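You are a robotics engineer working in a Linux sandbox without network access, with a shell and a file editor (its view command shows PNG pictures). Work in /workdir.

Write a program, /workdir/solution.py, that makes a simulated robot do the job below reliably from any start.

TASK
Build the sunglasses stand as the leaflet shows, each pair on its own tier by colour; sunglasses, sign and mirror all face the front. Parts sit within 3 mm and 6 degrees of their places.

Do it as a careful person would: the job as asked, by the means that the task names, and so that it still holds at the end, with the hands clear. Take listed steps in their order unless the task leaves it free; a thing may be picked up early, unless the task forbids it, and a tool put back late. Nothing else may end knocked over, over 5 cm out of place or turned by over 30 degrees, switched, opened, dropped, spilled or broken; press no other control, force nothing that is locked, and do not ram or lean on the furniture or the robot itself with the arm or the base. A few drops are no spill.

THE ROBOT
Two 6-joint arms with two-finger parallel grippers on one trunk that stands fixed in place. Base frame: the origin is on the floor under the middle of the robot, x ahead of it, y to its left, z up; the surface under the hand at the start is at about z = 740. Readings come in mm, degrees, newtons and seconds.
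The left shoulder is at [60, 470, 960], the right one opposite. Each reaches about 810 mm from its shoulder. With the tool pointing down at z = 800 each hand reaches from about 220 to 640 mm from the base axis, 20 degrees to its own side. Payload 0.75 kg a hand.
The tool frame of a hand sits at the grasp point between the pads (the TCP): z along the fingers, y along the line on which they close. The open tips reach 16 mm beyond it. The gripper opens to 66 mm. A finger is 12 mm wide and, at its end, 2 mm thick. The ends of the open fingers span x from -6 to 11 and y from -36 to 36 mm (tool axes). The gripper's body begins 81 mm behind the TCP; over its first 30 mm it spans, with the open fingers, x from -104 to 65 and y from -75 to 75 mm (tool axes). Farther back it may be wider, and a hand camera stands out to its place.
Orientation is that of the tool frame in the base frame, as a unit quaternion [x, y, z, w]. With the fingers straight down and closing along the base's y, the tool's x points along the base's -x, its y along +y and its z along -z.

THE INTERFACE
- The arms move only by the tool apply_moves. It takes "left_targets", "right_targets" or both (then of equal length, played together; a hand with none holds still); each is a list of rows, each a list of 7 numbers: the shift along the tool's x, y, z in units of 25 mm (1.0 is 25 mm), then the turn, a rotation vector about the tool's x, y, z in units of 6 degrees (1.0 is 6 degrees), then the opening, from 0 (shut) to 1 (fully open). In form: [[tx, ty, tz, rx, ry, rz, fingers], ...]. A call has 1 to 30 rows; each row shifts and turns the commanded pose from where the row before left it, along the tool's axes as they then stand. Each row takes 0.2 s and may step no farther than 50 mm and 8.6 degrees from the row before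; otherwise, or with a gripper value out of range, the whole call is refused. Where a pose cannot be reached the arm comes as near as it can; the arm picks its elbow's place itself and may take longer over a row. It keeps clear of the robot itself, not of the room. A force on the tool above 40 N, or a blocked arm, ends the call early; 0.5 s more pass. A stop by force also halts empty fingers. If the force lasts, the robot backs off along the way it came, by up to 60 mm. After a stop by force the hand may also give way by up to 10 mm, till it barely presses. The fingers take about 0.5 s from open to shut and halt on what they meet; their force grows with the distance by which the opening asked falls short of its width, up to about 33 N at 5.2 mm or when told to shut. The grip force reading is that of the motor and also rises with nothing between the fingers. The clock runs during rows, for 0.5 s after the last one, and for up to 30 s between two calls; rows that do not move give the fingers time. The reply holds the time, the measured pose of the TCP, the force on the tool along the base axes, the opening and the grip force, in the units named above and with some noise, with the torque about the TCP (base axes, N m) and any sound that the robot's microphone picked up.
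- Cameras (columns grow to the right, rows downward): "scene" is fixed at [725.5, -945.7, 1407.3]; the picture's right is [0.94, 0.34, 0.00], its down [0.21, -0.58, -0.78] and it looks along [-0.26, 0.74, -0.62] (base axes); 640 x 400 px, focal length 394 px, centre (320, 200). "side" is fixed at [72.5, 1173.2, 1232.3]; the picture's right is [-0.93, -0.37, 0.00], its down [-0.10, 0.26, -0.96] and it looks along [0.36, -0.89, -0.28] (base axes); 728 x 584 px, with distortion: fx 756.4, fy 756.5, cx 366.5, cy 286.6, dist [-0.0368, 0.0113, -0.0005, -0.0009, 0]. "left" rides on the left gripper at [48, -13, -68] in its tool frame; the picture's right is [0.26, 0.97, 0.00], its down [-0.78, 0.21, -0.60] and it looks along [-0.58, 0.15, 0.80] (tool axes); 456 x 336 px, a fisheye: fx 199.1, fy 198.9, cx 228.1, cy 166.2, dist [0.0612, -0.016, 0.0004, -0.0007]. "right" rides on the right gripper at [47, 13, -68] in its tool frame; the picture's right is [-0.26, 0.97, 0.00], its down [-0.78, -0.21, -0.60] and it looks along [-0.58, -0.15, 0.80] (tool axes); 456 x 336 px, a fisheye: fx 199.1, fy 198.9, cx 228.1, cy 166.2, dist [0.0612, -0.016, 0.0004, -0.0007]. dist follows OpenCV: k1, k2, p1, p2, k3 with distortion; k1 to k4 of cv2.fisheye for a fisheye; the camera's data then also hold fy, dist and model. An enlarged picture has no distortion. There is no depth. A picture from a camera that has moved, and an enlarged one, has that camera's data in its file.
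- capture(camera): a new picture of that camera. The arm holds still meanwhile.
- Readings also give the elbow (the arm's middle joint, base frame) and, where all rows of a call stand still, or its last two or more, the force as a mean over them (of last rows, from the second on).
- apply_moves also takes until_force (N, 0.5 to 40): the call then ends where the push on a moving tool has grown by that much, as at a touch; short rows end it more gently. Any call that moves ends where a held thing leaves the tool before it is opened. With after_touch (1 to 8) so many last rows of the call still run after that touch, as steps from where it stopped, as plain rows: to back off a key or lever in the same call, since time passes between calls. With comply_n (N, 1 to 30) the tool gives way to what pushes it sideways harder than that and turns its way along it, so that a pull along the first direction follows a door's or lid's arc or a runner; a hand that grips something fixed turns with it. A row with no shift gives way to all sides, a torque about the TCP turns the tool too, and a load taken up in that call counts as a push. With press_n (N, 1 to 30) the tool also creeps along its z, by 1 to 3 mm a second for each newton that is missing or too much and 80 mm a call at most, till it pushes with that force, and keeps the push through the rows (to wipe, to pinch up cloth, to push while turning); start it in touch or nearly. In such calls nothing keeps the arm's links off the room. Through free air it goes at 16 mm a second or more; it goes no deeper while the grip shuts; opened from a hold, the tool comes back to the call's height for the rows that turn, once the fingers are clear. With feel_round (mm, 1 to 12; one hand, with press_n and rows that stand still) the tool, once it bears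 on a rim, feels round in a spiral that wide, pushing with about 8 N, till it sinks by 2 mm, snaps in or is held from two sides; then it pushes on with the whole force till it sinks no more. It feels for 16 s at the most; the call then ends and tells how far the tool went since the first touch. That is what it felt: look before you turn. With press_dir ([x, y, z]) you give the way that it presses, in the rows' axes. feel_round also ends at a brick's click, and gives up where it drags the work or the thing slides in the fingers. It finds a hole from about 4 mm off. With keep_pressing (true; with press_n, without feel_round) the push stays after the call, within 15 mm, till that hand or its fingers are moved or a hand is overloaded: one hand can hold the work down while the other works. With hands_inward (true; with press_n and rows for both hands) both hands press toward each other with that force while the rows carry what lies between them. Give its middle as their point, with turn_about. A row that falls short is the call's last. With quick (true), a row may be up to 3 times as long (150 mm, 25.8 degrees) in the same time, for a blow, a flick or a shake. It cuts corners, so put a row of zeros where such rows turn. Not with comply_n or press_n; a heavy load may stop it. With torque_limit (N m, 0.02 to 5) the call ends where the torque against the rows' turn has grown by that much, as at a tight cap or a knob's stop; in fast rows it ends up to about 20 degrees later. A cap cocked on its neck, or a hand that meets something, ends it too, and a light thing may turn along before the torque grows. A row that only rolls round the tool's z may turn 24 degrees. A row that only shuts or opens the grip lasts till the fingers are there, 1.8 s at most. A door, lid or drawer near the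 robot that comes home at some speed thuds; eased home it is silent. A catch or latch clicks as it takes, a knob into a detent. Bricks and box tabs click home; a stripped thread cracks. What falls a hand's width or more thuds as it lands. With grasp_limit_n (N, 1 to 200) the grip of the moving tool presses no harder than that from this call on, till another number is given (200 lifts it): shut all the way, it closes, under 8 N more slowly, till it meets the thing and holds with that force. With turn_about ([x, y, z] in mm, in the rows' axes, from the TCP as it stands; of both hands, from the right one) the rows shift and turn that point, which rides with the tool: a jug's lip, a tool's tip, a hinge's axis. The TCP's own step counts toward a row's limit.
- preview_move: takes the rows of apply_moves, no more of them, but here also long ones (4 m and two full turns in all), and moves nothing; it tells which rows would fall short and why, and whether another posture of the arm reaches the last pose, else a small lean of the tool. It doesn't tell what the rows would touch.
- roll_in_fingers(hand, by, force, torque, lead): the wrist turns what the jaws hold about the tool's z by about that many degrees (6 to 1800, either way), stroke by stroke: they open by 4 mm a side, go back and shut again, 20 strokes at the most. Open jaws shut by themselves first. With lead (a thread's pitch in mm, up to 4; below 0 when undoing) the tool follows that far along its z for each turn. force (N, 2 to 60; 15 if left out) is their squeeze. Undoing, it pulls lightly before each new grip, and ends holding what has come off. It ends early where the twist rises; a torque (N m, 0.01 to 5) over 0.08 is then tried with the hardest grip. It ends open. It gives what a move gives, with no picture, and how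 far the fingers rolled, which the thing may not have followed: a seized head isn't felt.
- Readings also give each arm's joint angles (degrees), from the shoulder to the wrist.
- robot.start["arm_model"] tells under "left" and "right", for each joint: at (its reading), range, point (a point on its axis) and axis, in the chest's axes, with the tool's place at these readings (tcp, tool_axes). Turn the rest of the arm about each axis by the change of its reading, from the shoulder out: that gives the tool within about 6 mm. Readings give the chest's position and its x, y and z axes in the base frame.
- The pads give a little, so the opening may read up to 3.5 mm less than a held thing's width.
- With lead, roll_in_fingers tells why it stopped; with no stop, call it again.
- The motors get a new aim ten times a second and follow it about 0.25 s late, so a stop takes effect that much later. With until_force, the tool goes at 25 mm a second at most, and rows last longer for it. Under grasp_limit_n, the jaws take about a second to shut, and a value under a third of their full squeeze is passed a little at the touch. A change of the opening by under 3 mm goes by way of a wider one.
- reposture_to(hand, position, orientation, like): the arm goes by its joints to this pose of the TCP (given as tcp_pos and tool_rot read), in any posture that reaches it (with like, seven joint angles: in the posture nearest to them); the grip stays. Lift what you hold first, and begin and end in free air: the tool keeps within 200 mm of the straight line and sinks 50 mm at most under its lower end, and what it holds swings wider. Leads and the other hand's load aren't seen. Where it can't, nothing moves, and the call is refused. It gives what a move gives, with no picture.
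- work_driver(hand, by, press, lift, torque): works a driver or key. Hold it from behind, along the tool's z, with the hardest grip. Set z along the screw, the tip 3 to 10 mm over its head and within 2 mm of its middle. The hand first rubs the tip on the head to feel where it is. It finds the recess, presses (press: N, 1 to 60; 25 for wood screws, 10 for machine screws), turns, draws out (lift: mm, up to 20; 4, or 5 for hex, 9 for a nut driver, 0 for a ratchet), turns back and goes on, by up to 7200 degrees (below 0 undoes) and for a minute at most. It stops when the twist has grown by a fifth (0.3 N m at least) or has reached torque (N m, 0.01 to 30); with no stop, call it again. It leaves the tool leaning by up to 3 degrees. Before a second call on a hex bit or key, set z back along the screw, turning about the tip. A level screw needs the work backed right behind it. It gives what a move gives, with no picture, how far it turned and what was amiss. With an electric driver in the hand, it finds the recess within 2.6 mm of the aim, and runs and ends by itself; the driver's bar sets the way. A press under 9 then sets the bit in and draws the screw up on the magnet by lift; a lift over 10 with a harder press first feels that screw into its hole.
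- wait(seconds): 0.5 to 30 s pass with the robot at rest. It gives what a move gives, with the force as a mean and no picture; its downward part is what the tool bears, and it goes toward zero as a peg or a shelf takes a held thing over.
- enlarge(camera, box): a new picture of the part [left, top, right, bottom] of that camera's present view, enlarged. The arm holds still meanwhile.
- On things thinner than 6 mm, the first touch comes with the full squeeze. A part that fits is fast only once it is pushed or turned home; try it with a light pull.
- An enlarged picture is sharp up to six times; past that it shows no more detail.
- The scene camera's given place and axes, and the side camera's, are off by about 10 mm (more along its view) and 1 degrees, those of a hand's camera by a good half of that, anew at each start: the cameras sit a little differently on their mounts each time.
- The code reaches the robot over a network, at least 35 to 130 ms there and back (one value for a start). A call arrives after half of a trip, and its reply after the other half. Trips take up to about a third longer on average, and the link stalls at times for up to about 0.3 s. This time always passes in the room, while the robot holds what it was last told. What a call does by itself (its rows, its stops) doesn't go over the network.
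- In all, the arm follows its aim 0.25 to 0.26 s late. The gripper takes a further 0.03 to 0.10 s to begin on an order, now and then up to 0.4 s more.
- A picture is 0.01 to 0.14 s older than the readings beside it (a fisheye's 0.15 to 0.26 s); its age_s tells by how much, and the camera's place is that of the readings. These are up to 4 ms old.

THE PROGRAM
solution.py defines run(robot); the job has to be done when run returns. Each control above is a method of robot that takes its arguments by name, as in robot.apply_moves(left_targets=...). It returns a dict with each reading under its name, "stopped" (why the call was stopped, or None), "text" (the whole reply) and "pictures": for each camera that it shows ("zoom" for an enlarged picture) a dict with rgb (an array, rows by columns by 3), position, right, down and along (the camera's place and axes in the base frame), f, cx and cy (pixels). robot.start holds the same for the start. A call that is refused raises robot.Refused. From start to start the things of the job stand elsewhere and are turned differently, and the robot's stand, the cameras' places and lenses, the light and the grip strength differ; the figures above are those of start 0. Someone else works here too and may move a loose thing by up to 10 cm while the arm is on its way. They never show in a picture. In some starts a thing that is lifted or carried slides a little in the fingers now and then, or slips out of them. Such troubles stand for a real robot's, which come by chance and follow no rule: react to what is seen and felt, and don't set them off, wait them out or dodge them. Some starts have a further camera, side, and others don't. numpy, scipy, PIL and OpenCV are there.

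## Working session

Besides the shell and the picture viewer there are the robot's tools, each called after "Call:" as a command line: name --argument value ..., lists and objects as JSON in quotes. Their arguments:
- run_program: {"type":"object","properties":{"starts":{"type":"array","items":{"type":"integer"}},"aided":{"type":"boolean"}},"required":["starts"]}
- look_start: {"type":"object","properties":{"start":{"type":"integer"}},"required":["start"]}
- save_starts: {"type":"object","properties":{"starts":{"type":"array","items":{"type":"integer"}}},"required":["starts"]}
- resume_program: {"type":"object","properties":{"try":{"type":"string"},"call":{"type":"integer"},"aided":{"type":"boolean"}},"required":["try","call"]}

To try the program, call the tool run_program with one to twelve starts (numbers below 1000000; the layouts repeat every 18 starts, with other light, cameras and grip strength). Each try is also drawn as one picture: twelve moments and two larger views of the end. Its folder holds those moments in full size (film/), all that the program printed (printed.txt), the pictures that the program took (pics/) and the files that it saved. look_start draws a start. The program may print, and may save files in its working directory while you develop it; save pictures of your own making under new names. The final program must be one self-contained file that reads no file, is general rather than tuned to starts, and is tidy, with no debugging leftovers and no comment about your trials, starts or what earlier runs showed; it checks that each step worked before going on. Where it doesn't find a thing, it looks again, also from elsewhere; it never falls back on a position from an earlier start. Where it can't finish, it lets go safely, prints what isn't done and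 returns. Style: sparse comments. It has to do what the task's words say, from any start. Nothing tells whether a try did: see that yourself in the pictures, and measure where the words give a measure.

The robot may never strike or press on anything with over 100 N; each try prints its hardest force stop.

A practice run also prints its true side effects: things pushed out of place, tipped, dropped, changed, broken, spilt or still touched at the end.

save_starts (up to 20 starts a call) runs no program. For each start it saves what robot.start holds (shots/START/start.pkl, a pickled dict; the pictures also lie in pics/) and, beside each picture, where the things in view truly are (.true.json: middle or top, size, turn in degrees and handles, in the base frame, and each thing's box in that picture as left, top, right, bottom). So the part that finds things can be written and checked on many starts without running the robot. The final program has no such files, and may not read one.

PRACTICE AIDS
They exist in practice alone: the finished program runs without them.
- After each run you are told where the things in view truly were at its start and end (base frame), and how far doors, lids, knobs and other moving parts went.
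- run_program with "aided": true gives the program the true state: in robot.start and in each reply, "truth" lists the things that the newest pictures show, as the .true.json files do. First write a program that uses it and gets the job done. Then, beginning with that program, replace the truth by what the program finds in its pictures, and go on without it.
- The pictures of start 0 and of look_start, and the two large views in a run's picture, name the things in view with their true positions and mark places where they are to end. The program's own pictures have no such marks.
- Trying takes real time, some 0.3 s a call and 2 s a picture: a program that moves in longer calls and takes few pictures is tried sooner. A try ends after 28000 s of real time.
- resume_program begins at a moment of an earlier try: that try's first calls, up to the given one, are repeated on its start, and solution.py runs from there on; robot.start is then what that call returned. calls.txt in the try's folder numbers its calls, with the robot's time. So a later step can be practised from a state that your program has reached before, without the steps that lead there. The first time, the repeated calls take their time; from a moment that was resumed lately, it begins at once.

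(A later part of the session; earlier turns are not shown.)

```bash
cd /workdir && cat src/g_plan.py; ls runs/049_start302/film; for n in 603 607 612 613 621; do cat runs/049_start302/pics/${n}_zoom.json; echo; done
```

```text
from f_world import *  #D

# ---------------------------------------------------------------- room to move

FINGER = np.array([[x, y, z, r] for z, y, r, xs in (
    (14.5, 1.2, 1.5, (0, 3.3, 6.7)), (9, 2.9, 2.8, (-1.5, 3, 7.5)), (1, 4.9, 4, (-3, 2.5, 7.5)),
    (-10, 7.8, 6, (-5.5, 1.5, 8)), (-24, 11, 9.5, (-8, 8)), (-42, 13, 13, (-11, 10)), (-62, 13, 15, (-13, 12)))
    for x in xs])
BODY = np.array([[x, y, -98, 18] for x in (-14, 14) for y in (-60, -30, 0, 30, 60)] + [
    [-80, -16, -130, 30], [-80, 16, -130, 30], [-48, 0, -135, 22], [38, 0, -100, 12], [0, 0, -140, 35],
    [0, 0, -190, 40]])
ROOM = np.array([[0, 0, 500, 120, 600, 500], [0, 0, 455, 165, 520, 455], [0, 0, 500, 150, 100, 530],
                 [0, 0, TABLE - 500, 2000, 2000, 500]])


def spheres(opening, arm=None, load=None):
    """The hand, and the corners and edges of what it carries, as spheres in the tool's frame."""
    finger = FINGER + [0, opening / 2, 0, 0]
    balls = [finger, finger * [1, -1, 1, 1], BODY, [[*app(arm.mount, [0, 0, -9]), 17] if arm else [53, 0, -75, 22]]]
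    if load:
        shape, T = load
        points = np.r_[shape.corners[:24], shape.edges[::max(1, len(shape.edges) // 70), :3]]
        balls.append(np.c_[app(T, points), np.zeros(len(points))])
    return np.vstack(balls)


def limb(arm, q, balls):
    """The hand's spheres and the forearm's in the base frame, for each posture: middles and radii."""
    _, places, _ = arm.chain(q + arm.error(q))
    forearm = np.linspace(places[..., 3, :], places[..., 2, :], 8, axis=-2)
    return np.concatenate([app(arm.tool(q), balls[:, :3]), forearm], -2), np.r_[balls[:, 3], [43] * 8]


class Obstacles:
    def __init__(self, things, balls=(np.zeros((0, 3)), []), room=ROOM):
        """From (shape, pose) pairs and spheres."""
        frames = [T @ shape.frames for shape, T in things]
        self.frames = inv(np.concatenate([pose(balls[0]), *frames, pose(room[:, :3])]))
        self.halves = np.concatenate([0 * balls[0], *(shape.halves for shape, T in things), room[:, 3:]])
        self.radii = np.pad(balls[1], (0, len(self.halves) - len(balls[1])))

    def distance(self, points, radii=0.0, table=True):
        """The least gap to any box, for each row of points."""
        middle = points.reshape(-1, 3).mean(0)
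        reach = norm(points - middle, axis=-1).max() + np.max(radii) + 50 + self.radii
        near = norm(np.maximum(abs(app(self.frames, middle[None])[:, 0]) - self.halves, 0), axis=1) < reach
        near[-1] &= table
        gap, flat_points = np.full(points.size // 3, 100.0), points.reshape(-1, 3).T.astype(np.float32)
        for rows in np.array_split(np.flatnonzero(near), 1 + near.sum() * len(gap) // 300000):
            frames, halves = self.frames[rows].astype(np.float32), self.halves[rows, :, None].astype(np.float32)
            out = abs(frames[:, :3, :3] @ flat_points + frames[:, :3, 3:]) - halves
            gaps = np.sqrt((np.maximum(out, 0) ** 2).sum(1)) + np.minimum(out.max(1), 0) - self.radii[rows, None]
            gap = np.minimum(gap, gaps.min(0, initial=100))
        return np.minimum((gap.reshape(points.shape[:-1]) - radii).min(-1), 50.0)

    def clearance(self, arm, q, balls, table=True):
        """The gap between the obstacles and the hand or forearm, for each posture."""
        return self.distance(*limb(arm, q, balls), table)


def reachable(arm, T):
    """The postures for these tool poses, and how much ease each has left (below 0: out of reach)."""
    q = arm.joints(T)
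    apart = norm(T[..., :2, 3] - arm.shoulder[:2], axis=-1)
    return q, np.minimum(arm.ease(q), (apart - 190) / 3)


def route(arm, goal, obstacles, balls):
    """Joint waypoints to the goal that keep well clear of things, lifting or drawing back the hand as needed."""
    nodes = [arm.q, goal]
    for T in arm.tool(np.array(nodes)):
        inward = unit((arm.shoulder - T[:3, 3]) * [1, 1, 0])
        shifts = [up * Z + back * inward
                  for up, back in ((45, 0), (110, 0), (100, 60), (170, 40), (190, 110), (260, 90), (20, 130))]
        q, ease = reachable(arm, pose(shifts) @ T)
        nodes += list(q[ease > -4])
    nodes += [arm.home, np.r_[goal[0], arm.home[1:]], np.r_[arm.q[0], arm.home[1:]]]
    known = {}

    def length(i, j):
        return norm((nodes[i] - nodes[j]) * [1, 1, 1, 0.5, 0.5, 0.25]) + 6

    def risk(i, j):
        if (i, j) not in known:
            q = np.linspace(nodes[i], nodes[j], 3 + int(length(i, j) / 2.2))
            gap, tips = obstacles.clearance(arm, q, balls), arm.fk(q)[:, :3, 3]
            needed = np.minimum(22, np.min([g - 1 + 0.2 * norm(tips - p, axis=1) for g, p in ends], axis=0))
            known[i, j] = 12 * np.maximum(needed - gap, 0).max() + 1000 * (gap < np.minimum(needed - 2, 3)).any()
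        return known[i, j]

    ends = list(zip(obstacles.clearance(arm, np.array(nodes[:2]), balls), arm.fk(np.array(nodes[:2]))[:, :3, 3]))
    paths = [(0, *via, 1) for n in range(3) for via in itertools.permutations(range(2, len(nodes)), n)]
    best, chosen = 1000, None
    for cost, path in sorted((sum(length(*leg) for leg in itertools.pairwise(path)), path) for path in paths):
        for leg in itertools.pairwise(path):
            cost += risk(*leg) if cost < best else 0
        if cost < best:
            best, chosen = cost, path
    return chosen and [nodes[i] for i in chosen[1:]]


def pointing(yaw, tilt):
    """The tool's axes when it points down, leaning by tilt towards the heading yaw, with the camera trailing."""
    return spin(2, yaw) @ spin(1, -tilt) @ np.diag([-1.0, 1, -1])


def viewpoints(arm, target, distance, obstacles, balls, slope=0):
    """Postures from which the camera sees the target past the fingers, the steepest and easiest first."""
    turn, tilt, scale = lattice((0, -25, 25, -50, 50), (-10, 5, 20, 35, 50, 65), (1, 0.85, 1.2)).T
    R = pointing(heading(target - arm.shoulder) + turn, tilt)
    sight = unit([-0.24, 0.1 * arm.side, 1])
    T = pose(target - (R @ (arm.mount[:3, 3] + np.outer(distance * scale, sight))[..., None])[..., 0], R)
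    q, ease = reachable(arm, T)
    cost = abs(tilt + 14 - slope) + 0.3 * abs(turn) + 100 * abs(scale - 1) + 3 * np.maximum(8 - ease, 0)
    for i in np.argsort(cost):
        if ease[i] > 0 and obstacles.clearance(arm, q[i:i + 1], balls)[0] > 25:
            yield cost[i], q[i]


# ---------------------------------------------------------------- grips

ROUGH = 30


def pair(x, y, z, axis, width, cost=ROUGH):
    return [((x, y, z), axis, width, cost), ((-x, -y, z), axis, width, cost)]


def bar_pinches(high, end):
    return [((0, 0, high), Y, 24, 0), *pair(30, 0, high, Y, 24), *pair(end, 0, high, Y, 24, ROUGH + 10)]


def glasses_pinches(half):
    """The temples are hinged, so only the front is gripped, and off its middle, where a finger jams between rims."""
    return [*pair(3.5, 0, half + 8, Y, 6, 0), *pair(64, 0, half + 4, Y, 6), *pair(36.5, 0, 2 * half - 4, Y, 6),
            *(((x, 2.5, half), Z, 2 * half, ROUGH) for x in (-36.5, 36.5))]


PINCHES = {  # where the pads meet the part, the axis along which they close, the width there, and a cost
    "plinth": [((0, 8, 30), X, 24, 0), ((0, 20, 50), X, 12, 25), ((0, 26, 62), Y, 22, 29),
               *(((0, 26, 60), spin(1, roll)[:, 0], 15, 40) for roll in (-18, 18))],
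    "beam": [((0, 0, 7.5), X, 28, 0), ((0, 0, 19.5), Y, 48, 20), *pair(0, 42, 6.5, X, 28),
             *pair(8, 42, 6, Z, 12), *pair(-8, 42, 6, Z, 12), ((0, 0, 14), X, 28, ROUGH)],
    "temple bar": [*bar_pinches(7.5, 62), *pair(30, 0, 5, Z, 10), *pair(0, 7, 5, Z, 10),
                   *pair(79.5, 0, 17.6, X, 7, 150)],
    "grooved bar": [*bar_pinches(9, 50), *pair(30, 8, 7.5, Z, 15), *pair(-30, 8, 7.5, Z, 15), *pair(0, 8, 7.5, Z, 15)],
    "post": [((0, 0, 40), X, 24, 0), ((0, 0, 40), Y, 48, 6), ((0, 0, 74), X, 12, 20), ((0, 0, 74), Y, 22, 20),
             ((0, 0, 15), X, 24, ROUGH), ((0, 0, 15), Y, 48, ROUGH)],
    "cap": [((0, 0, 40), Y, 37.7, 0), ((0, 0, 40), X, 51.7, 8), ((0, 0, 22), Y, 37.7, ROUGH),
            ((0, 0, 22), X, 51.7, ROUGH), *pair(10, 0, 26.7, Z, 53.5), *pair(0, 5, 26.7, Z, 53.5)],
    "sign": [((0, 0, 19), Y, 5, 0), *pair(31, 0, 17, Y, 5), ((0, 0, -2), Y, 5, ROUGH),
             *pair(26, 2.5, 9, Z, 38), *pair(-26, 2.5, 9, Z, 38)],
    "mirror": [((0, 0, 50), Y, 6.2, 0), *pair(36, 0, 46, Y, 6.2), *pair(38, 0, 22, Y, 6.2),
               *pair(0, 2.5, -6, X, 36), *pair(28, 2.5, 31, Z, 62), *pair(-28, 2.5, 31, Z, 62)],
    "yellow sunglasses": glasses_pinches(21.5), "teal sunglasses": glasses_pinches(21),
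    "pink sunglasses": glasses_pinches(23)}


SKEWS = {"temple bar": {24: (20, 35, 44)}, "grooved bar": {24: (20, 35, 44)}, "beam": {28: (20, 35)},
         "post": {12: (20, 35), 24: (20,)}, "cap": {37.7: (20,)}}  # by the width between the pads


def skews(kind, width, tilt):
    """A part far out may be met askew: the shutting fingers then turn it or, if it is sunglasses, tip it forward."""
    if "sunglasses" in kind:
        return (14, 28) * (width == 6 and abs(tilt) < 55)
    angles = SKEWS.get(kind, {}).get(width, ()) * (26 < abs(tilt) < 55)
    return *angles, *np.negative(angles)


class Grips:
    """All the ways to hold one kind of part: tool poses in its frame, leaning about the line between the pads."""

    def __init__(self, kind):
        rows, self.pivot = [], 0 if "sunglasses" in kind else 2
        for (point, axis, width, cost), side, tilt in itertools.product(PINCHES[kind], (1, -1), range(-180, 180, 9)):
            down = Y if axis is Z else unit(axis[2] * axis - Z)
            grip = pose(point, np.c_[np.cross(side * axis, down), side * axis, down] @ spin(1, tilt)) @ pose(-PINCH)
            for skew in (0, *skews(kind, width, tilt)):
                opening = min(width + 14 + 0.75 * abs(skew), OPEN)
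                rows.append((about(point, skew, self.pivot) @ grip, grip, width, opening, skew, cost + 1.5 * abs(skew)))
        columns = [np.array(column) for column in zip(*rows)]
        poses, openings = columns[0], columns[3]
        own, hands = Obstacles([(SHAPES[kind], np.eye(4))], room=ROOM[:0]), np.array([spheres(o) for o in openings])
        coming = behind(poses, np.array([[0], [15], [35]]))
        free = own.distance(app(coming, hands[..., :3]), hands[..., 3]).min(0) > 1
        self.poses, self.squared, self.widths, self.openings, self.skews, self.costs = (c[free] for c in columns)
        self.firm = (self.costs < ROUGH) & (self.skews == 0)
        lowest = (app(self.squared, hands[free, :, :3])[..., 2] - hands[free, :, 3]).min(1)
        self.upright = (self.squared[:, 2, 2] < -0.55) & (lowest > 0.5) & (kind not in SLOTS)
        points, bodies = (app(self.poses, p[None]) for p in (PINCH, -120 * Z))
        crossed = abs(self.poses[:, :3, 1] @ self.poses[:, :3, 1].T) < 0.5
        apart = norm(points - points[:, 0], axis=2) > 20
        self.shareable = (crossed | apart) & (norm(bodies - bodies[:, 0], axis=2) > 195)


MORTISES = {"beam": 24, "temple bar": 10, "grooved bar": 12}  # the height of the hole in the middle of the top


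def hooks(kind):
    """Tool poses, in a part's frame, at which a corner of the shut fingertips is at its mortise."""
    turn, tilt = lattice(range(0, 360, 15), (-54, -45, -36, 36, 45, 54)).T
    return pose(MORTISES[kind] * Z, pointing(turn, tilt)) @ pose(-PINCH - 4 * Z - 4.8 * np.outer(np.sign(tilt), X))


def access(arm, T, openings, obstacles, rise, margin=0, away=raised):
    """What it costs the open hand to go to each of these poses, as a rule from above (infinite where it cannot)."""
    cost, rows = np.full(len(T), np.inf), np.flatnonzero((T[:, 2, 2] < 0.2) & (abs(T[:, 2, 1]) < 0.5))
    q, ease = reachable(arm, away(T[rows], np.array([0, 0.25, 0.6, 1])[:, None] * rise))
    ease, tilt = ease.min(0), np.degrees(np.arctan2(T[rows, 2, 0], -T[rows, 2, 2]))
    usable = (ease > margin) & (abs(q[0] - q[-1]).max(1) < 50)
    for opening in set(openings[rows[usable]]):
        some, balls = usable & (openings[rows] == opening), spheres(opening, arm)
        height = (app(T[rows[some]], balls[:, :3])[..., 2] - balls[:, 3] * np.where(balls[:, 3] > 5, 1.25, 1)).min(1)
        some[some] = height > TABLE + 0.5 + margin / 2
        if some.any():
            gap = obstacles.clearance(arm, q[:, some], balls, False).min(0)
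            cost[rows[some]] = np.where(gap > 2 + margin / 2, 2.5 * np.maximum(12 - gap, 0), np.inf)
    cost[rows] += 1.5 * np.maximum(12 - ease, 0) + 8 * np.clip(4 - ease, 0, 4) + 0.12 * abs(tilt) + 0.1 * abs(tilt - 20)
    return cost
00_0s.png
01_42s.png
02_79s.png
03_149s.png
04_218s.png
05_304s.png
06_422s.png
07_583s.png
08_765s.png
09_946s.png
10_1109s.png
11_1237s.png
{"position": [532.8, 458.9, 835.0], "right": [0.9672, 0.1316, -0.2172], "down": [0.1234, 0.5037, 0.855], "along": [0.2219, -0.8538, 0.471], "f": 316.7, "cx": 114.9, "cy": 475.6, "age_s": 0.231}
{"position": [532.8, 457.4, 784.6], "right": [0.9694, 0.1375, -0.2034], "down": [0.1084, 0.5033, 0.8573], "along": [0.2202, -0.8531, 0.4729], "f": 360.0, "cx": 229.4, "cy": 394.1, "age_s": 0.251}
{"position": [529.1, 454.7, 822.3], "right": [0.9632, 0.1532, -0.221], "down": [0.1146, 0.5096, 0.8527], "along": [0.2433, -0.8466, 0.4733], "f": 370.2, "cx": 226.8, "cy": 358.5, "age_s": 0.25}
{"position": [529.1, 454.7, 822.4], "right": [0.9632, 0.1531, -0.221], "down": [0.1147, 0.5096, 0.8527], "along": [0.2432, -0.8466, 0.4733], "f": 315.8, "cx": 247.1, "cy": 267.0, "age_s": 0.24}
{"position": [292.1, -85.3, 1065.6], "right": [-0.6631, 0.7477, 0.0349], "down": [0.5703, 0.4746, 0.6705], "along": [0.4847, 0.4645, -0.7412], "f": 345.7, "cx": 242.1, "cy": 367.8, "age_s": 0.178}
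```

```bash
cd /workdir && sed -n 1,330p src/j_job.py
```

```text
from i_join import *  #D

# ---------------------------------------------------------------- the job

RESTAGE, HANDOVER = 50, 110
OVERHANG = Shape().block(0, 30.5, 0, 60, 166, 145, 1, 1, ANY).done()  # where the tiers stand over the table


def stand_at(T):
    poses = [T]
    for _, parent, place, _ in STEPS[1:]:
        poses.append(poses[parent] @ pose(place))
    return [(SHAPES[step[0]], T) for step, T in zip(STEPS, poses)]


def track_between(start, end):
    n = 2 + int(norm((end - start)[:3, 3]) / 25)
    return pose(np.linspace(start[:3, 3], end[:3, 3], n), start[:3, :3])


def ferrying(site):
    """Whether the stand leaves free the stretch of table that both arms reach."""
    return norm(site[:2, 3] - [330, 0]) > 230


def detours(kind, placing, ferry, restage):
    """What it costs each arm to get on from each grip: by setting the part down, and by passing it over."""
    grips, onward = GRIPS[kind], placing
    for _ in range(3):
        taken = onward + np.where(grips.skews, np.inf, grips.costs)
        passed = np.array([np.where(grips.shareable, costs, np.inf).min(1) for costs in taken[::-1]]) + HANDOVER
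        retaken = np.where(grips.upright, taken, np.inf).min(None if ferry else 1, keepdims=True)
        parked = np.where(grips.upright, retaken + restage, np.inf) + np.zeros((2, 1))
        onward = np.min([placing, parked, passed], 0)
    return parked, passed


class Job(Joiner):
    def __init__(self, robot):
        super().__init__(robot)
        self.site, self.mishaps = None, (Trouble, robot.Refused, ValueError)

    def loose(self, kind=None):
        return [p for p in self.parts if not p.built and p.kind in PINCHES and kind in (None, p.kind)]

    def fixtures(self, more=()):
        return Obstacles([(p.shape, p.T) for p in self.parts if p.kind in FIXTURES] + [*more])

    def placing(self, kind, goal, obstacles, depth):
        """What each grip of each arm costs at the goal."""
        grips = GRIPS[kind]
        costs = [self.costs(kind, T, obstacles, depth + 30, grips.firm) for T in goal @ turns(kind)]
        return np.min(costs, 0) - grips.costs

    def in_the_way(self, site):
        """The things that stand on the plinth's way to the site, too near it, or where the tiers will hang over."""
        plinth = self.the("plinth")

        def gap(part):
            local = app(inv(track_between(plinth.T, site)), app(part.T, part.shape.edges[::6, :3]))
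            gaps = norm(np.maximum(abs(local[..., :2]) - [60, 86], 0), axis=-1)
            under = norm(np.maximum(abs(local[-1] - OVERHANG.centre) - OVERHANG.halves[0], 0), axis=-1).min()
            return min(gaps[1:].min() - 10, (gaps[-1] - np.where(local[-1, :, 2] > 40, 35, 0)).min(),
                       under - 18 * (part.kind in PINCHES))
        staying = norm((site - plinth.T)[:3, 3]) < 1
        return [part for part in self.parts if part is not plinth and gap(part) < (-9 if staying else 0)]

    def choose_site(self):
        """Where the stand is easiest to build. The plinth is too heavy to lift, so it keeps its heading."""
        here, fixtures, taking = self.the("plinth").T, self.fixtures(), {}
        for kind, grips in GRIPS.items():
            costs = np.array([self.costs(kind, part.T, fixtures, only=grips.upright | grips.firm)
                              for part in self.loose(kind)])
            regrip = np.where(np.isfinite(costs.min(2, keepdims=True)) & (kind not in SLOTS), RESTAGE, np.inf)
            costs = np.minimum(np.where(grips.firm, costs - grips.costs, np.inf), regrip)
            taking[kind] = [np.minimum(costs, transfer).mean(0) + grips.costs
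                            for transfer in (HANDOVER + ROUGH, HANDOVER + ROUGH if kind in SLOTS else RESTAGE + 20)]

        def effort(site):
            cost = sum(30 if part.kind in MOVABLE else np.inf for part in self.in_the_way(site))
            corners = app(site, SHAPES["plinth"].corners)
            if site is not here and (corners[:, 0].min() < 245 or self.within(corners) < -25):
                return np.inf
            return cost + 40 * (site is not here) + 0.1 * norm((site - here)[:3, 3])
        best, chosen, movable = np.inf, None, np.isfinite(self.costs("plinth", here, fixtures).min())
        spots = lattice(range(330, 520, 30), range(-170, 200, 30))
        for _ in range(2):
            sites = [here] + [pose((x, y, TABLE), here[:3, :3]) for x, y in spots if movable and x >= 330]
            for cost, site in sorted(((effort(site), site) for site in sites), key=lambda pair: pair[0]):
                stand = stand_at(site)
                for n in (18, 1, 3, 13, 4, 14, 5, 15, 17, 2, 16):
                    if cost < best:
                        kind, _, _, depth = STEPS[n]
                        placing = self.placing(kind, stand[n][1], self.fixtures(stand[:n]), depth)
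                        cost += (placing + taking[kind][int(ferrying(site))]).min()
                if cost < best:
                    best, chosen = cost, site
            if chosen is None:
                raise Trouble("there is no place where the arms can build the stand")
            spots = chosen[:2, 3] + lattice((-12, 0, 12), (-12, 0, 12))
        dbg.log("SITE", chosen[:2, 3], heading(here[:3, 0]), best)  #D
        return chosen

    def reserved(self):
        """The room that the whole stand will take, and the plinth on its way there."""
        if self.site is None or not (plinth := self.the("plinth")):
            return []
        track = [(plinth.shape, T) for T in track_between(plinth.T, self.site)]
        return [*stand_at(self.site), (OVERHANG, self.site), *track]

    def park(self, arm, onward=None):
        """Sets the held part down on a free spot, off the site, from which it can be taken on its onward way."""
        part, grips = arm.held, GRIPS[arm.held.kind]
        onward = np.tile(np.where(grips.firm, 0, np.inf), (2, 1)) if onward is None else onward
        onward = np.where(grips.upright & (grips.skews == 0), onward, np.inf)
        now, later = self.obstacles(), self.obstacles(more=self.reserved())
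        tips = spheres(arm.wide)[:2 * len(FINGER)]
        z = TABLE + max(1 - (app(inv(part.T), tips[:, :3])[:, 2] - 1.25 * tips[:, 3]).min(), 0)
        spots = pose(RNG.uniform((290, -700, z), (680, 500, z), (6000, 3)), spin(2, RNG.uniform(0, 360, 6000)))
        spots = spots[reachable(arm, spots @ inv(part.T))[1] > 6]
        ahead = onward + grips.costs + 20 * (1 + grips.poses[:, 2, 2])
        ahead = np.min([np.where(reachable(self.arms[a], spots @ grips.poses[g])[1] > 8, ahead[a, g], np.inf)
                        for a in (0, 1) for g in np.argsort(ahead[a])[:12]], 0)
        outline = app(spots, part.shape.edges[::len(part.shape.edges) // 40, :3])
        room = np.where(outline[..., 0].min(1) > self.bounds[0][0], later.distance(outline, table=False), 0)
        if part.shuns:
            room[norm((spots - part.shuns.T)[:, :2, 3], axis=1) < 250] = 0
        bound = 0.02 * norm((spots - part.where())[:, :2, 3], axis=1) + np.where(room > 14, 0.8 * (50 - room), np.inf)
        bound -= 1.5 * np.minimum(self.within(outline), 0)
        best, chosen = np.inf, None
        for n, i in enumerate(np.argsort(bound + ahead)[:200]):
            cost = bound[i] + access(arm, (spots[i] @ inv(part.T))[None], np.array([arm.wide]), now, HOVER)[0]
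            if cost < best and (n < 15 or chosen is None):
                retaking = self.costs(part.kind, raised(spots[i], TABLE - z), later, only=np.isfinite(onward))
                cost += (retaking + onward).min()
                best, chosen = (cost, spots[i]) if cost < best else (best, chosen)
        if chosen is None:
            raise Trouble("there is no room to set the %s down" % part.kind)
        dbg.log("PARK", part.kind, chosen[:2, 3], round(best), self.within(app(chosen, part.shape.corners)).round(), app(chosen, part.shape.corners)[:, 1].max().round())  #D
        self.set_down(arm, chosen)

    def holding(self):
        """The arm that holds a part which can be set down, if any."""
        return next((arm for arm in self.arms if arm.held and GRIPS[arm.held.kind].upright[arm.grip]), None)

    def busy(self):
        """What it costs each arm to take hold of something."""
        return np.array([[np.inf if arm.held else 0] for arm in self.arms])

    def blockers(self, part, price, *spared):
        """The fewest loose parts that have to go for a fair price, which is reckoned without the parts it is given."""
        gone = [p for p in self.loose() if p is not part and p not in spared and p.kind in MOVABLE]
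        fair = price(gone).min() + 2 * RESTAGE
        if np.isinf(fair):
            self.unsure += [part] * (part.kind in MOVABLE)
            raise Trouble("the %s is out of reach" % part.kind)
        if price([]).min() < fair:
            return []
        for other in sorted(gone, key=lambda p: -norm((p.T - part.T)[:3, 3])):
            if price([p for p in gone if p is not other]).min() < fair:
                gone.remove(other)
        for other in gone:
            other.shuns = part
        dbg.log("BLOCKERS", part.kind, [p.kind for p in gone])  #D
        return gone

    def draw_in(self, part, price):
        """Pulls a flat part that is too far out for any grip to where its price is fair; tells whether it did."""
        arm = min(self.arms, key=lambda arm: norm(arm.shoulder - part.T[:3, 3]))
        if part.kind not in MORTISES or part.T[2, 2] < 0.99 or arm.held:
            return False
        tools, obstacles, options = hooks(part.kind), self.obstacles(part), []
        for far, turn in lattice((45, 70, 95), (0, -30, 30)):
            shift = far * spin(2, heading(arm.shoulder - part.T[:3, 3]) + turn)[:, 0]
            track = track_between(part.T, pose(shift) @ part.T)
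            costs = np.max([access(arm, T @ tools, np.zeros(len(tools)), obstacles, HOVER) for T in track], 0)
            room = obstacles.distance(app(track, part.shape.edges[::4, :3]), table=False).min()
            options.append((costs.min() + price(shift) + 0.2 * far + 5 * max(5 - room, 0), costs.argmin(), shift))
        cost, i, shift = min(options, key=lambda option: option[0])
        if np.isfinite(cost):
            self.pull(part, arm, tools[i], shift)
        return np.isfinite(cost)

    def take(self, parts, onward=None, *spared):
        """Picks up the one of these parts that costs least, with what each grip costs afterwards, or one in its way."""
        def price(part, gone=(), shift=(0, 0, 0)):
            fallen = part.T[2, 2] < 0.9
            ahead = np.where(GRIPS[part.kind].upright | fallen, 0, np.inf) if onward is None else onward
            costs = self.costs(part.kind, pose(shift) @ part.T, self.obstacles(part, *gone), only=np.isfinite(ahead))
            return costs + ahead + self.busy()
        part = min(parts, key=lambda p: min(price(p).min(), 1000 + price(p, self.loose()).min()))
        if np.isinf(price(part, self.loose()).min()) and self.draw_in(part, lambda shift: price(part, (), shift).min()):
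            return self.take(parts, onward, *spared)
        blockers = self.blockers(part, lambda gone: price(part, gone), *spared)
        if blockers:
            return self.take(blockers, None, part, *spared)
        poses = GRIPS[part.kind].poses
        costs = price(part) + 8 * self.setbacks * RNG.random(len(poses))
        for a, g in part.failed:
            costs[a] += 15 * (abs(poses - poses[g]) < [0.25, 0.25, 0.25, 8]).all((1, 2))
        a, g = np.argwhere(costs == costs.min())[0]
        part.failed.append((a, g))
        self.pick(part, self.arms[a], g)
        part.failed.clear()
        return self.arms[a]

    def set_aside(self, parts):
        arm = self.holding() or self.take(parts)
        if arm is self.holding():
            return self.park(arm)
        self.put_away(arm)
        self.find_missing()

    def cut_off(self):
        """The loose parts that the growing stand would keep the hands from."""
        stand, kinds = stand_at(self.site), [step[0] for step in STEPS]

        def price(part, steps):
            grips = GRIPS[part.kind]
            costs = self.costs(part.kind, part.T, self.fixtures(stand[:steps]), only=grips.upright)
            return (costs + RESTAGE * ~grips.firm).min()
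        return [part for part in self.loose() if part.kind not in SLOTS
                and price(part, len(kinds) - 1 - kinds[::-1].index(part.kind)) > price(part, len(self.stand)) + RESTAGE]

    def bring(self, kind, goal, depth):
        """Gets a part of this kind into a hand so that it can go to the goal; tells the arm and the part's turn."""
        grips, ferry, restage = GRIPS[kind], ferrying(self.site), RESTAGE
        for _ in range(10):
            if (arm := self.holding()) and arm.held.kind != kind:
                self.park(arm)
                continue
            arm = next((arm for arm in self.arms if arm.held), None)
            if arm and arm.held.kind != kind:
                self.put_away(arm)
                raise Trouble("a hand had to be freed for the %s" % kind)
            bare = self.placing(kind, goal, self.obstacles(*self.loose()), depth)

            def price(gone):
                costs = self.placing(kind, goal, self.obstacles(*gone), depth)
                return costs[np.isfinite(bare).any(1)].min(1, initial=np.inf).sum()
            if not arm and (blockers := self.blockers(self.stand[0], price)):
                self.set_aside(blockers)
                continue
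            placing = self.placing(kind, goal, self.obstacles(), depth)
            parked, passed = detours(kind, placing, ferry, restage)
            onward = np.min([placing, parked, passed], 0)
            if not (arm or self.loose(kind)):
                raise Trouble("the %s has gone" % kind)
            if not arm:
                self.take([part for part in self.loose(kind) if part.parent] or self.loose(kind), onward)
                continue
            a, g = self.arms.index(arm), arm.grip
            T = raised(goal, 2.5) @ turns(kind) @ inv(arm.held.T)
            direct = access(arm, T, np.full(len(T), arm.wide), self.obstacles(), depth + 30, -3)
            firm = grips.firm[g] and slip(inv(grips.squared[g]), arm.held.T)[0] < 10
            if firm and direct.min() < min(parked[a, g], passed[a, g], 1000) + 20:
                return arm, turns(kind)[direct.argmin()]
            if parked[a, g] < passed[a, g]:
                self.park(arm, np.minimum(placing, passed))
                restage += 2 * RESTAGE
            else:
                self.hand_over(arm, onward[1 - a] + grips.costs)
        raise Trouble("no way to bring the %s" % kind)

    def turn_holder(self):
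        """Where the sign or the mirror is out of reach, the holder is turned and drawn in a little by the sign."""
        sign, holder, grips = self.the("sign"), self.the("holder"), GRIPS["sign"]
        others, apart = self.obstacles(sign), self.obstacles(*map(self.the, ("holder", *SLOTS)))

        def price(move):
            around = self.obstacles(*self.loose(), holder, more=[(SHAPES["holder"], move @ holder.T)])
            return sum(self.costs(kind, move @ self.the(kind).T, around, only=GRIPS[kind].firm).min() for kind in SLOTS)
        if price(np.eye(4)) < 75:
            return
        options, arm = [], min(self.arms, key=lambda arm: norm(arm.shoulder - sign.T[:3, 3]))
        for skew, far, turn in lattice((0, -10, 10, -20, 20), (0, 15, 30), (0, -45, 45)):
            turned = about(sign.T[:3, 3], skew)
            move = pose(far * spin(2, heading(arm.shoulder - sign.T[:3, 3]) + turn)[:, 0]) @ turned
            cost = sum(access(arm, T @ sign.T @ grips.poses, grips.openings + 0.5 * abs(skew), others, HOVER)
                       for T in (turned, move)) + np.where(grips.firm, 0, np.inf)
            room = apart.distance(app(move @ holder.T, holder.shape.edges[:, :3]), table=False)
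            total = price(move) + 0.3 * (cost.min() + far + abs(skew)) + 5 * max(5 - room, 0)
            options.append((total, cost.argmin(), move, skew))
        cost, g, move, skew = min(options, key=lambda option: option[0])
        dbg.log("HOLDER", price(np.eye(4)), cost, skew, (move @ holder.T - holder.T)[:2, 3])  #D
        if cost < price(np.eye(4)):
            self.drag(sign, arm, g, move @ sign.T, skew)
            self.scan(raised(holder.T, 40)[:3, 3], 240, span=0.4)

    def lay_plinth(self):
        plinth = self.the("plinth")

        def price(gone=()):
            costs = np.maximum.accumulate([self.costs("plinth", T, self.obstacles(plinth, *gone)) for T in track])
            return costs[1:] + 20 * np.arange(len(track) - 1)[::-1, None, None] + self.busy()
        self.site = self.choose_site()
        for _ in range(16):
            track = track_between(plinth.T, self.site)
            if self.holding() or self.in_the_way(self.site):
                self.set_aside(self.in_the_way(self.site))
            elif norm((self.site - plinth.T)[:3, 3]) < 10:
                break
            elif blockers := self.blockers(plinth, price):
                self.set_aside(blockers)
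            else:
                i, a, g = np.argwhere((costs := price()) == costs.min())[0]
                self.drag(plinth, self.arms[a], g, track[i + 1])
                self.site = self.choose_site()
        plinth.built, self.site = True, plinth.T
        self.stand.append(plinth)

    def add_part(self, kind, parent, place, depth):
        dbg.checkpoint(self, kind)  #D
        parent, plinth = self.stand[parent], self.stand[0]
        place = (np.eye(4) if parent.T[:3, 0] @ plinth.T[:3, 0] > 0 else HALF_TURN) @ pose(place)
        arm, turn = self.bring(kind, parent.T @ place, depth)
        if not self.insert(arm, parent, place @ turn, depth):
            if arm is self.holding():
                self.park(arm)
            raise Trouble("the %s does not go in from this grip" % kind)

    def review(self):
        """Sunglasses may creep while the stand grows, so each pair is looked at once more; tells what is amiss."""
        faults = []
        for part in [part for part in self.stand[::-1] if "sunglasses" in part.kind]:
            taps, seen = [], self.inspect(part)
            while seen and not seated(part, 5, 2.1) and len(taps) < 4 and self.reseat(part, aim := lead(taps)):
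                seen = self.inspect(part)
                taps.append((aim, misfit(part)[:2]))
            if not (seen and seated(part, 5, 3)):
```

```bash
cd /workdir && cat src/i_join.py; sed -n '/def move/,/^    def [a-z_]*(self.*):$/p' src/e_arm.py | head -80
```

```text
from i_hands import *  #D

# ---------------------------------------------------------------- joining

PLAY = {"beam": (0.3, 0.3, 0.1, 0.15, 0.15, 1.3), "sign": (0.3, 0.3, 0.2, 1.5, 0.3, 0.3),
        "mirror": (0.3, 0.3, 0.2, 1.5, 0.3, 0.6), "sunglasses": (1, 1, 0.3, 0.4, 0.4, 0.8)}

RISKY = 45  # the cost of a grip that may touch the tier above
TENON_LIGHT = {"temple bar": 0.4, "grooved bar": 0.76}  # the least brightness of a tenon's top against the bar's own


def play_of(part):
    return np.array(PLAY.get(part.kind.split()[-1], (0.25, 0.25, 0.1, 0.2, 0.2, 0.9)))


def misfit(part):
    return twist(inv(part.parent.T @ part.place) @ part.where())


def seated(part, depth, slack=1.6):
    """Sunglasses lie loose in their groove; the other parts are guided once they are well in."""
    miss = abs(misfit(part))
    if "sunglasses" in part.kind:
        return norm(miss[:2]) < slack and miss[2] < 2.8 and miss[3:].max() < 4
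    return norm(miss[:2]) < 3.5 and miss[2] < min(0.4 * depth, 5) and miss[3:].max() < 6


def lead(taps):
    """The aim that offsets the part's drift in earlier taps, each given by its aim and by where the part came down."""
    return np.clip(sum((aim - down for aim, down in taps), np.zeros(2)) / (len(taps) + 0.7), -2, 2)


def next_aim(taps):
    """Where the hole most likely is after these failed taps."""
    spots = lattice(*[np.linspace(-4, 4, 25)] * 2)

    def near(points, sigma):
        return np.exp(-0.5 * (norm(spots - points, axis=-1) / sigma) ** 2)
    chance = np.prod([near(0, 1.2)] + [1 - 0.8 * near(down, 1.1) for _, down in taps], 0)
    return spots[(near(spots[:, None], 1.1) @ chance).argmax()] + lead(taps)


class Joiner(Hands):
    """Fits parts into the stand."""

    def __init__(self, robot):
        super().__init__(robot)
        self.stand, self.astray = [], False

    def loosen(self):
        """After a touch each part of the stand may lie anywhere within its play."""
        offsets = [np.clip(misfit(part), -2 * play_of(part), 2 * play_of(part)) for part in self.stand[1:]]
        self.blur(self.stand[:1], on_table(0.7, 0.3))
        for part, offset in zip(self.stand[1:], offsets):
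            kept = 1 if "sunglasses" in part.kind else 0.6
            self.tie(part, part.parent, part.place @ nudge(kept * offset), play_of(part))

    def squared(self, T, limit):
        """The pose T turned about its upright, by no more than the limit, to run with the plinth."""
        turn = (heading((inv(T) @ self.stand[0].T)[:3, 0]) + 90) % 180 - 90
        return T @ flat(0, 0, 0, np.clip(turn, -limit, limit))

    def peek(self, arm, goal, height, parent):
        """The posture beside the goal from which the camera sees most of what is to take the held part."""
        points = app(parent.T, parent.shape.edges[:, :3])
        points = points[np.argsort(norm(points - goal[:3, 3] - 15 * Z, axis=1))[:200:2]]
        shifts = np.r_[[0 * X], 45 * spin(2, np.arange(0, 360, 45))[:, :, 0]] + height * Z
        T = goal @ pose(shifts) @ inv(arm.held.T)
        q, ease = reachable(arm, T)
        solids = np.r_[moved(arm.held.shape.screen, arm.held.T), fingers(arm.width, -60).screen]
        shows = [1 - hidden(app(inv(t @ arm.eye()), points), moved(solids, inv(arm.eye()))).mean() for t in T]
        free = (ease > 0) & (self.obstacles().clearance(arm, q, self.hand(arm)) > 12)
        return q[np.argmax(np.where(free, shows, 0) + 0.05 * (np.arange(len(q)) == 0))]

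    def lower(self, arm, goal, heights):
        """Comes down over a pose without ever rising, as a joint that turns back first loses its way."""
        height = (arm.held.where() - goal)[2, 3]
        for i, step in enumerate([*heights, heights[-1], heights[-1]]):
            miss = self.carry(arm, raised(goal, min(step, height - 0.7)))
            height = (arm.held.where() - goal)[2, 3]
            if i >= len(heights) - 1 and (norm(miss[:2]) < 0.9 or height < heights[-1] - 1.2):
                break

    def enter_slot(self, arm, goal, depth):
        """Dips one corner of a tab into its slot, slides it against two walls and rights it there."""
        half = TABS[arm.held.kind]

        def leaning(signs, x, y, z, pitch, roll):
            corner = np.r_[signs * half, -depth]
            R = spin(1, signs[0] * np.degrees(pitch / half[0] / 2)) @ spin(0, -signs[1] * roll)
            return goal @ pose(np.r_[signs * (half + [x, y]), z], R) @ pose(-corner)

        def ease(signs):
            q, ease = reachable(arm, np.array([leaning(signs, *stage) for stage in stages]) @ inv(arm.held.T))
            return min(ease.min(), self.obstacles().clearance(arm, q[:1], spheres(arm.width, arm))[0])

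        stages = ((-4, -half[1], 0, 8, 20), (-4, -half[1], -2.5, 8, 20), (-4, 1.5, -4, 8, 16), (-4, 1, -4.5, 8, 3),
                  (2.5, 0.5, -5, 8, 0), (1.5, 0, -8, 4, 0))
        signs = max(lattice((1, -1), (1, -1)), key=ease)
        self.lower(arm, leaning(signs, *stages[0]), (8, 3))
        for stage in stages[1:]:
            self.carry(arm, leaning(signs, *stage), 0.1, 0)

    def lay_on(self, arm, aim):
        """Nothing guides sunglasses, so they are brought by sight to just over their place; tells whether they are."""
        part, aim = arm.held, np.r_[aim, 0, 0, 0, 0]
        for _ in range(3):
            for _ in range(5):
                miss = self.carry(arm, raised(part.parent.T @ part.place @ nudge(aim), 1.4))
                if norm(miss[:2]) < 0.65 and abs(miss[2]) < 1:
                    break
            self.check_held(arm, part.parent, around=part.parent.T @ part.place)
            miss = misfit(part) - aim
            dbg.log("  lay", miss, aim[:2])  #D
            if norm(miss[:2]) < 0.9 and miss[2] < 3:
                break
        return norm(miss[:2]) < 2 and miss[2] < 3.5

    def tenon_shows(self, arm, bar):
        """Whether a tenon fills the bar's hole. The readings cannot tell, as the beam tips under a bar."""
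        pic = arm.zoom(app(bar.where(), lattice((-45, 45), (-25, 25), (0, 15))))
        self.age(arm)
        self.blur([bar], IN_GRIP)
        self.track(arm, pic, bar)
        T = self.predict(arm, bar)[0]

        def light(x, z):
            points = app(T, lattice((x - 1, x, x + 1), (-1, 0, 1), (z,)))
            return np.median(sample(pic.colour, pic.project(points)[None])[..., 0]) + 1e-3
        ratio = max(min(light(5.5 * end, z) / light(11.5 * end, 10) for end in (1, -1)) for z in (9.3, 8))
        dbg.log("  tenon %.2f" % ratio)  #D
        return ratio > TENON_LIGHT[bar.kind]

    def press_home(self, arm, depth):
        """Follows up a part that has touched down; tells whether it went home."""
        part = arm.held
        parent, place = part.parent, part.place
        if misfit(part)[2] > max(depth - 2.5, 3):
            return False
        goal = self.squared(self.squared(parent.T, 1.5 * ("bar" in part.kind)) @ place, 1)
        for push in (1, 3, 5):
            if self.carry(arm, goal, 0.12, push)[2] < 2:
                break
        dbg.log("  home %.1f" % misfit(part)[2])  #D
        return self.tenon_shows(arm, part) if "bar" in part.kind else misfit(part)[2] < 4

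    def go_in(self, arm, depth, aim):
        """One try at putting the held part in; tells whether it went home, and where it came down."""
        part = arm.held
        goal = self.squared(part.parent.T @ part.place, 0.4)
        if "sunglasses" in part.kind:
            self.lower(arm, goal @ pose((*aim, 0)), (10, 6.5))
            return self.lay_on(arm, aim), aim
        if part.kind in TABS:
            self.enter_slot(arm, goal @ pose((*2.2 * aim, 0)), depth)
            return self.press_home(arm, depth), aim
        if "bar" in part.kind:  # a beam that tips takes its tenon outward
            goal = goal @ pose(0.4 * unit(part.place[:3, 3] * Y) @ part.place[:3, :3])
        self.lower(arm, goal @ pose((*aim, 0)), (depth + 5.5, depth + 3))
        down = (inv(goal) @ part.where())[:2, 3]
        self.carry(arm, raised(goal @ pose((*aim, 0)), max(depth - 5, 0)), 0.1, 0)
        return self.press_home(arm, depth), down

    def let_go(self, arm, depth):
        """Opens the hand and looks whether the part sits in its place; if not, grips it again."""
        part, g, score, tool = arm.held, arm.grip, arm.held.score, arm.tool()
        self.release(arm)
        part.built = True
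        self.stand.append(part)
        for rise in (28, 55):
            self.reach(arm, raised(tool, rise), partly=True)
            self.loosen()
            self.blur([part], np.array([1, 1, 1, 1, 1, 1]))
            seen = part in self.watch(arm, part, part.parent, around=part.parent.T @ part.place)
            dbg.log("  RESULT", part.kind, seen, "%.2f %.2f" % (part.score, score), misfit(part))  #D
            clear = seen and (depth > 30 or part.score > 0.72 * min(score, 0.6))
            if clear and seated(part, depth) and ("bar" not in part.kind or self.tenon_shows(arm, part)):
                self.reach(arm, raised(tool, HOVER + 5), partly=True)
                return True
        self.stand.pop().built = False
        if not seen or abs(misfit(part)[3:]).max() > 8:
            self.put(part, raised(part.parent.T @ part.place, depth / 2), np.array([2, 2, 3, 2, 2, 2]))
        self.reach(arm, raised(part.T @ GRIPS[part.kind].poses[g], 8))
        self.close_on(part, arm, g)
        return False

    def check_over(self, arm):
        """Looks at the held part and at its place on the stand."""
        part = arm.held
        self.loosen()
        return any(seen.built for seen in self.check_held(arm, part.parent, around=part.parent.T @ part.place))

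    def insert(self, arm, parent, place, depth):
        """Fits the held part at its place in the parent's frame; tells whether it went in."""
        part, taps, loose = arm.held, [], "sunglasses" in arm.held.kind
        part.parent, part.place = parent, place
        for attempt in range(8):
            if attempt % 4 == 0:
                self.travel(arm, self.peek(arm, parent.T @ place, depth + 28, parent))
                if not self.check_over(arm):
                    self.astray = True
                    raise Trouble("the stand is not where it was")
                self.carry(arm, raised(parent.T @ place, depth + 20), 0.5)
            self.carry(arm, raised(parent.T @ place, depth + 10))
            self.check_held(arm, parent, around=parent.T @ place)
            dbg.checkpoint(self, "enter")  #D
            aim = lead(taps) if loose else next_aim(taps)
            home, down = self.go_in(arm, depth, aim)
            dbg.log("  try", attempt, home, aim, down)  #D
            if home and self.let_go(arm, depth):
                return True
            taps.append((aim, misfit(part)[:2] if loose and home else down))
            self.lift(arm, depth + 18 - misfit(part)[2], 0.3)
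            self.loosen()
            if home and "bar" in part.kind:  # it was taken up again from a tipped beam, and so askew
                break
        return False

    def inspect(self, part):
        """Looks at a pair's front from several sides, as its temples may have swung; tells whether it showed."""
        seen, part.telling = 0, FRONTS[part.kind]
        self.blur([part], on_table(2, 1))
        for slope, skip, arm in itertools.product((60, 35), (0, 3), self.arms):
            if seen < 2 and self.view(app(part.T, 25 * Z), 210, slope, skip, [arm]):
                seen += part in self.watch(arm, part, part.parent)
        dbg.log("INSPECT", part.kind, seen, misfit(part))  #D
        return seen > 0

    def reseat(self, part, aim):
        """Grips sunglasses that have crept and lays them anew; tells whether a hand could get at them."""
        grips = GRIPS[part.kind]
        costs = np.max([self.costs(part.kind, T, self.obstacles(part), only=grips.skews == 0, away=behind)
                        for T in (part.T, part.parent.T @ part.place)], 0)
        if costs.min() > (RISKY if seated(part, 5, 2.7) else 1000):
            return False
        a, g = np.argwhere(costs == costs.min())[0]
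        dbg.log("RESEAT", part.kind, costs.min())  #D
        arm = self.arms[a]
        self.grasp(part, arm, g, away=behind)
        try:
            self.check_held(arm, part.parent)
            self.lay_on(arm, aim)
        finally:
            self.release(arm)
            self.reach(arm, behind(arm.tool(), HOVER), 0.3, partly=True)
        return True

    def find_stand(self):
        """Finds the plinth afresh, should it have been moved, and with it all that stands on it."""
        plinth, parts = self.stand[0], self.parts
        for skip in range(3):
            if not (arm := self.view(plinth.T[:3, 3], 380, 25 * skip, skip)):
                continue
            pic = arm.zoom(frame(arm, plinth.T[:3, 3], 210))
            self.age(arm)
            self.parts = [part for part in parts if not part.built]
            found = self.search(arm, pic, [("plinth", np.eye(4))], in_workspace)
            self.parts = parts
            if found:
                dbg.log("STAND", twist(inv(plinth.T) @ found[0].T))  #D
                self.tie(plinth, found[0], np.eye(4), np.zeros(6))
                for part in self.stand[1:]:
                    self.tie(part, part.parent, part.place, play_of(part))
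                return
        self.blur(self.stand, on_table(10, 4))
        self.scan(plinth.T[:3, 3], 300, 50)
    def move(self, path, pace=1.0, push=None):
        """Moves the readings through these postures; with push, in touch, it ends bearing down with so many newtons."""
        commands, q, strain = [], self.q, self.strain
        start, sent = self.q, self.command  #D
        for goal in path:
            wanted = np.where(abs(goal - q) > 0.06, np.sign(goal - q), strain)
            if (wanted != strain)[1:3].any() and (pace < 1 or not commands):
                commands.append((self.aim(q, np.where(wanted == strain, wanted, 0.7 * wanted)), max(pace, 0.5)))
            commands.append((self.aim(goal, wanted), pace))
            before, q, strain = q, goal, wanted
        if push:
            T, places, axes = self.chain(q)
            torque = (np.cross(T[:3, 3] - places, -push * Z) * axes).sum(1) / 1000
            commands.append((self.aim(q, strain) + GIVE * torque, pace))
        stopped = self.play(commands)
        went = self.q - before
        self.strain = np.where(abs(went) > 0.25, np.sign(went), strain)
        if push is None and not stopped:
            self.bias += (0.7 if self.adrift else 0.25) * (self.command - self.aim(self.q, self.strain))
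        dbg.moved(self, start, sent, path)  #D
        return stopped

    def relax(self):
```

```bash
cd /workdir; for f in runs/0[34]*/printed.txt; do if grep -q "Setback: the \(mirror\|sign\) \(has slid\|does not show\)" $f; then echo "== $f"; grep -n "INHAND\|Setback\|PASS \(mirror\|sign\)\|PUTAWAY\|Not done\|forget \(mirror\|sign\)" $f | cut -c1-170; fi; done | head -120
```

```text
== runs/032_start187/printed.txt
1:Setback: the sign does not show in the hand
2:Setback: the sign does not show in the hand
3:Setback: the temple bar does not show in the hand
4:Setback: the temple bar does not show in the hand
== runs/033_start193/printed.txt
1:Setback: the sign does not show in the hand
2:Setback: the sign does not show in the other hand
== runs/037_start214/printed.txt
1:Setback: the stand is not where it was
2:Setback: the stand is not where it was
3:Setback: the stand is not where it was
4:Setback: the stand is not where it was
5:Setback: the stand is not where it was
6:Setback: the stand is not where it was
7:Setback: the stand is not where it was
8:Setback: the stand is not where it was
9:Setback: the stand is not where it was
10:Setback: the stand is not where it was
11:Setback: the stand is not where it was
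12:Setback: the stand is not where it was
13:Setback: the stand is not where it was
14:Setback: the stand is not where it was
15:Setback: the stand is not where it was
16:Setback: the stand is not where it was
17:Setback: the stand is not where it was
18:Setback: the stand is not where it was
19:Setback: the stand is not where it was
20:Setback: the stand is not where it was
21:Setback: the stand is not where it was
22:Setback: the stand is not where it was
23:Setback: the stand is not where it was
24:Setback: the stand is not where it was
25:Setback: the stand is not where it was
26:Setback: the stand is not where it was
27:Setback: the stand is not where it was
28:Setback: the stand is not where it was
29:Setback: the stand is not where it was
30:Setback: the stand is not where it was
31:Setback: the stand is not where it was
32:Setback: the stand is not where it was
33:Setback: the stand is not where it was
34:Setback: the stand is not where it was
35:Setback: the stand is not where it was
36:Setback: the stand is not where it was
37:Setback: the stand is not where it was
38:Setback: the stand is not where it was
39:Setback: the stand is not where it was
40:Setback: the stand is not where it was
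41:Setback: the stand is not where it was
42:Setback: the stand is not where it was
43:Setback: the stand is not where it was
44:Setback: the stand is not where it was
45:Setback: the stand is not where it was
46:Setback: the stand is not where it was
47:Setback: the stand is not where it was
48:Setback: the stand is not where it was
49:Setback: the stand is not where it was
50:Setback: the stand is not where it was
51:Setback: the stand is not where it was
52:Setback: the stand is not where it was
53:Setback: the stand is not where it was
54:Setback: the stand is not where it was
55:Setback: the stand is not where it was
56:Setback: the stand is not where it was
57:Setback: the stand is not where it was
58:Setback: the stand is not where it was
59:Setback: the stand is not where it was
60:Setback: the stand is not where it was
61:Setback: the stand is not where it was
62:Setback: the stand is not where it was
63:Setback: the stand is not where it was
64:Setback: the stand is not where it was
65:Setback: the stand is not where it was
66:Setback: the stand is not where it was
67:Setback: the stand is not where it was
68:Setback: the stand is not where it was
69:Setback: the stand is not where it was
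70:Setback: the stand is not where it was
71:Setback: the stand is not where it was
72:Setback: the stand is not where it was
73:Setback: the stand is not where it was
74:Setback: the stand is not where it was
75:Setback: the stand is not where it was
76:Setback: the stand is not where it was
77:Setback: the stand is not where it was
78:Setback: the stand is not where it was
79:Setback: the stand is not where it was
80:Setback: the stand is not where it was
81:Setback: the stand is not where it was
82:Setback: the stand is not where it was
83:Setback: the stand is not where it was
84:Setback: the stand is not where it was
85:Setback: the stand is not where it was
86:Setback: the stand is not where it was
87:Setback: the stand is not where it was
88:Setback: the stand is not where it was
89:Setback: the stand is not where it was
90:Setback: the stand is not where it was
91:Setback: the stand is not where it was
92:Setback: the stand is not where it was
93:Setback: the stand is not where it was
94:Setback: the stand is not where it was
95:Setback: the stand is not where it was
96:Setback: the stand is not where it was
97:Setback: the stand is not where it was
98:Setback: the stand is not where it was
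99:Setback: the stand is not where it was
100:Setback: the stand is not where it was
101:Setback: the stand is not where it was
102:Setback: the sign does not show in the hand
103:Setback: the sign is not where it was
104:Setback: the temple bar does not go in
105:Setback: the temple bar does not go in
106:Setback: the temple bar does not go in
107:Setback: the left arm was stopped
108:Setback: the temple bar does not go in
109:Setback: the left arm was stopped
110:Setback: the left arm was stopped
111:Setback: the left arm was stopped
```

```bash
cd /workdir && grep -h -A4 "TROUBLE.*stopped on its way" runs/0[34]*/printed.txt | grep "forget" | cut -c1-120 | head -70; echo; grep -l "Not done" runs/04*/printed.txt runs/03[3-9]*/printed.txt | while read f; do echo $f $(grep "Not done" $f | cut -c1-110); done
```

```text
runs/041_start246/printed.txt Not done: the teal sunglasses do not lie right. Still to fit: nothing.
runs/043_start259/printed.txt Not done: the grooved bar is out of reach. Still to fit: plinth, sign, beam, temple bar, grooved bar, yellow s
runs/044_start259/printed.txt Not done: no way to bring the yellow sunglasses. Still to fit: yellow sunglasses, post, beam, temple bar, groo
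runs/046_start274/printed.txt Not done: not found: temple bar. Still to fit: temple bar, grooved bar, teal sunglasses, post, beam, temple ba
runs/049_start302/printed.txt Not done: not found: mirror. Still to fit: mirror.
runs/033_start185/printed.txt Not done: the grooved bar is out of reach. Still to fit: grooved bar, pink sunglasses, post, cap, mirror.
runs/034_start195/printed.txt Not done: not found: pink sunglasses. Still to fit: plinth, sign, beam, temple bar, grooved bar, yellow sungla
runs/035_start205/printed.txt Not done: not found: mirror. Still to fit: beam, temple bar, grooved bar, yellow sunglasses, post, beam, templ
runs/037_start214/printed.txt Not done: the left arm was stopped. Still to fit: temple bar, grooved bar, pink sunglasses, post, cap, mirror.
runs/037_start221/printed.txt Not done: not found: pink sunglasses. Still to fit: pink sunglasses, post, cap, mirror.
runs/038_start221/printed.txt Not done: the pink sunglasses is out of reach. Still to fit: pink sunglasses, post, cap, mirror.
runs/038_start229/printed.txt Not done: not found: pink sunglasses. Still to fit: pink sunglasses, post, cap, mirror.
```

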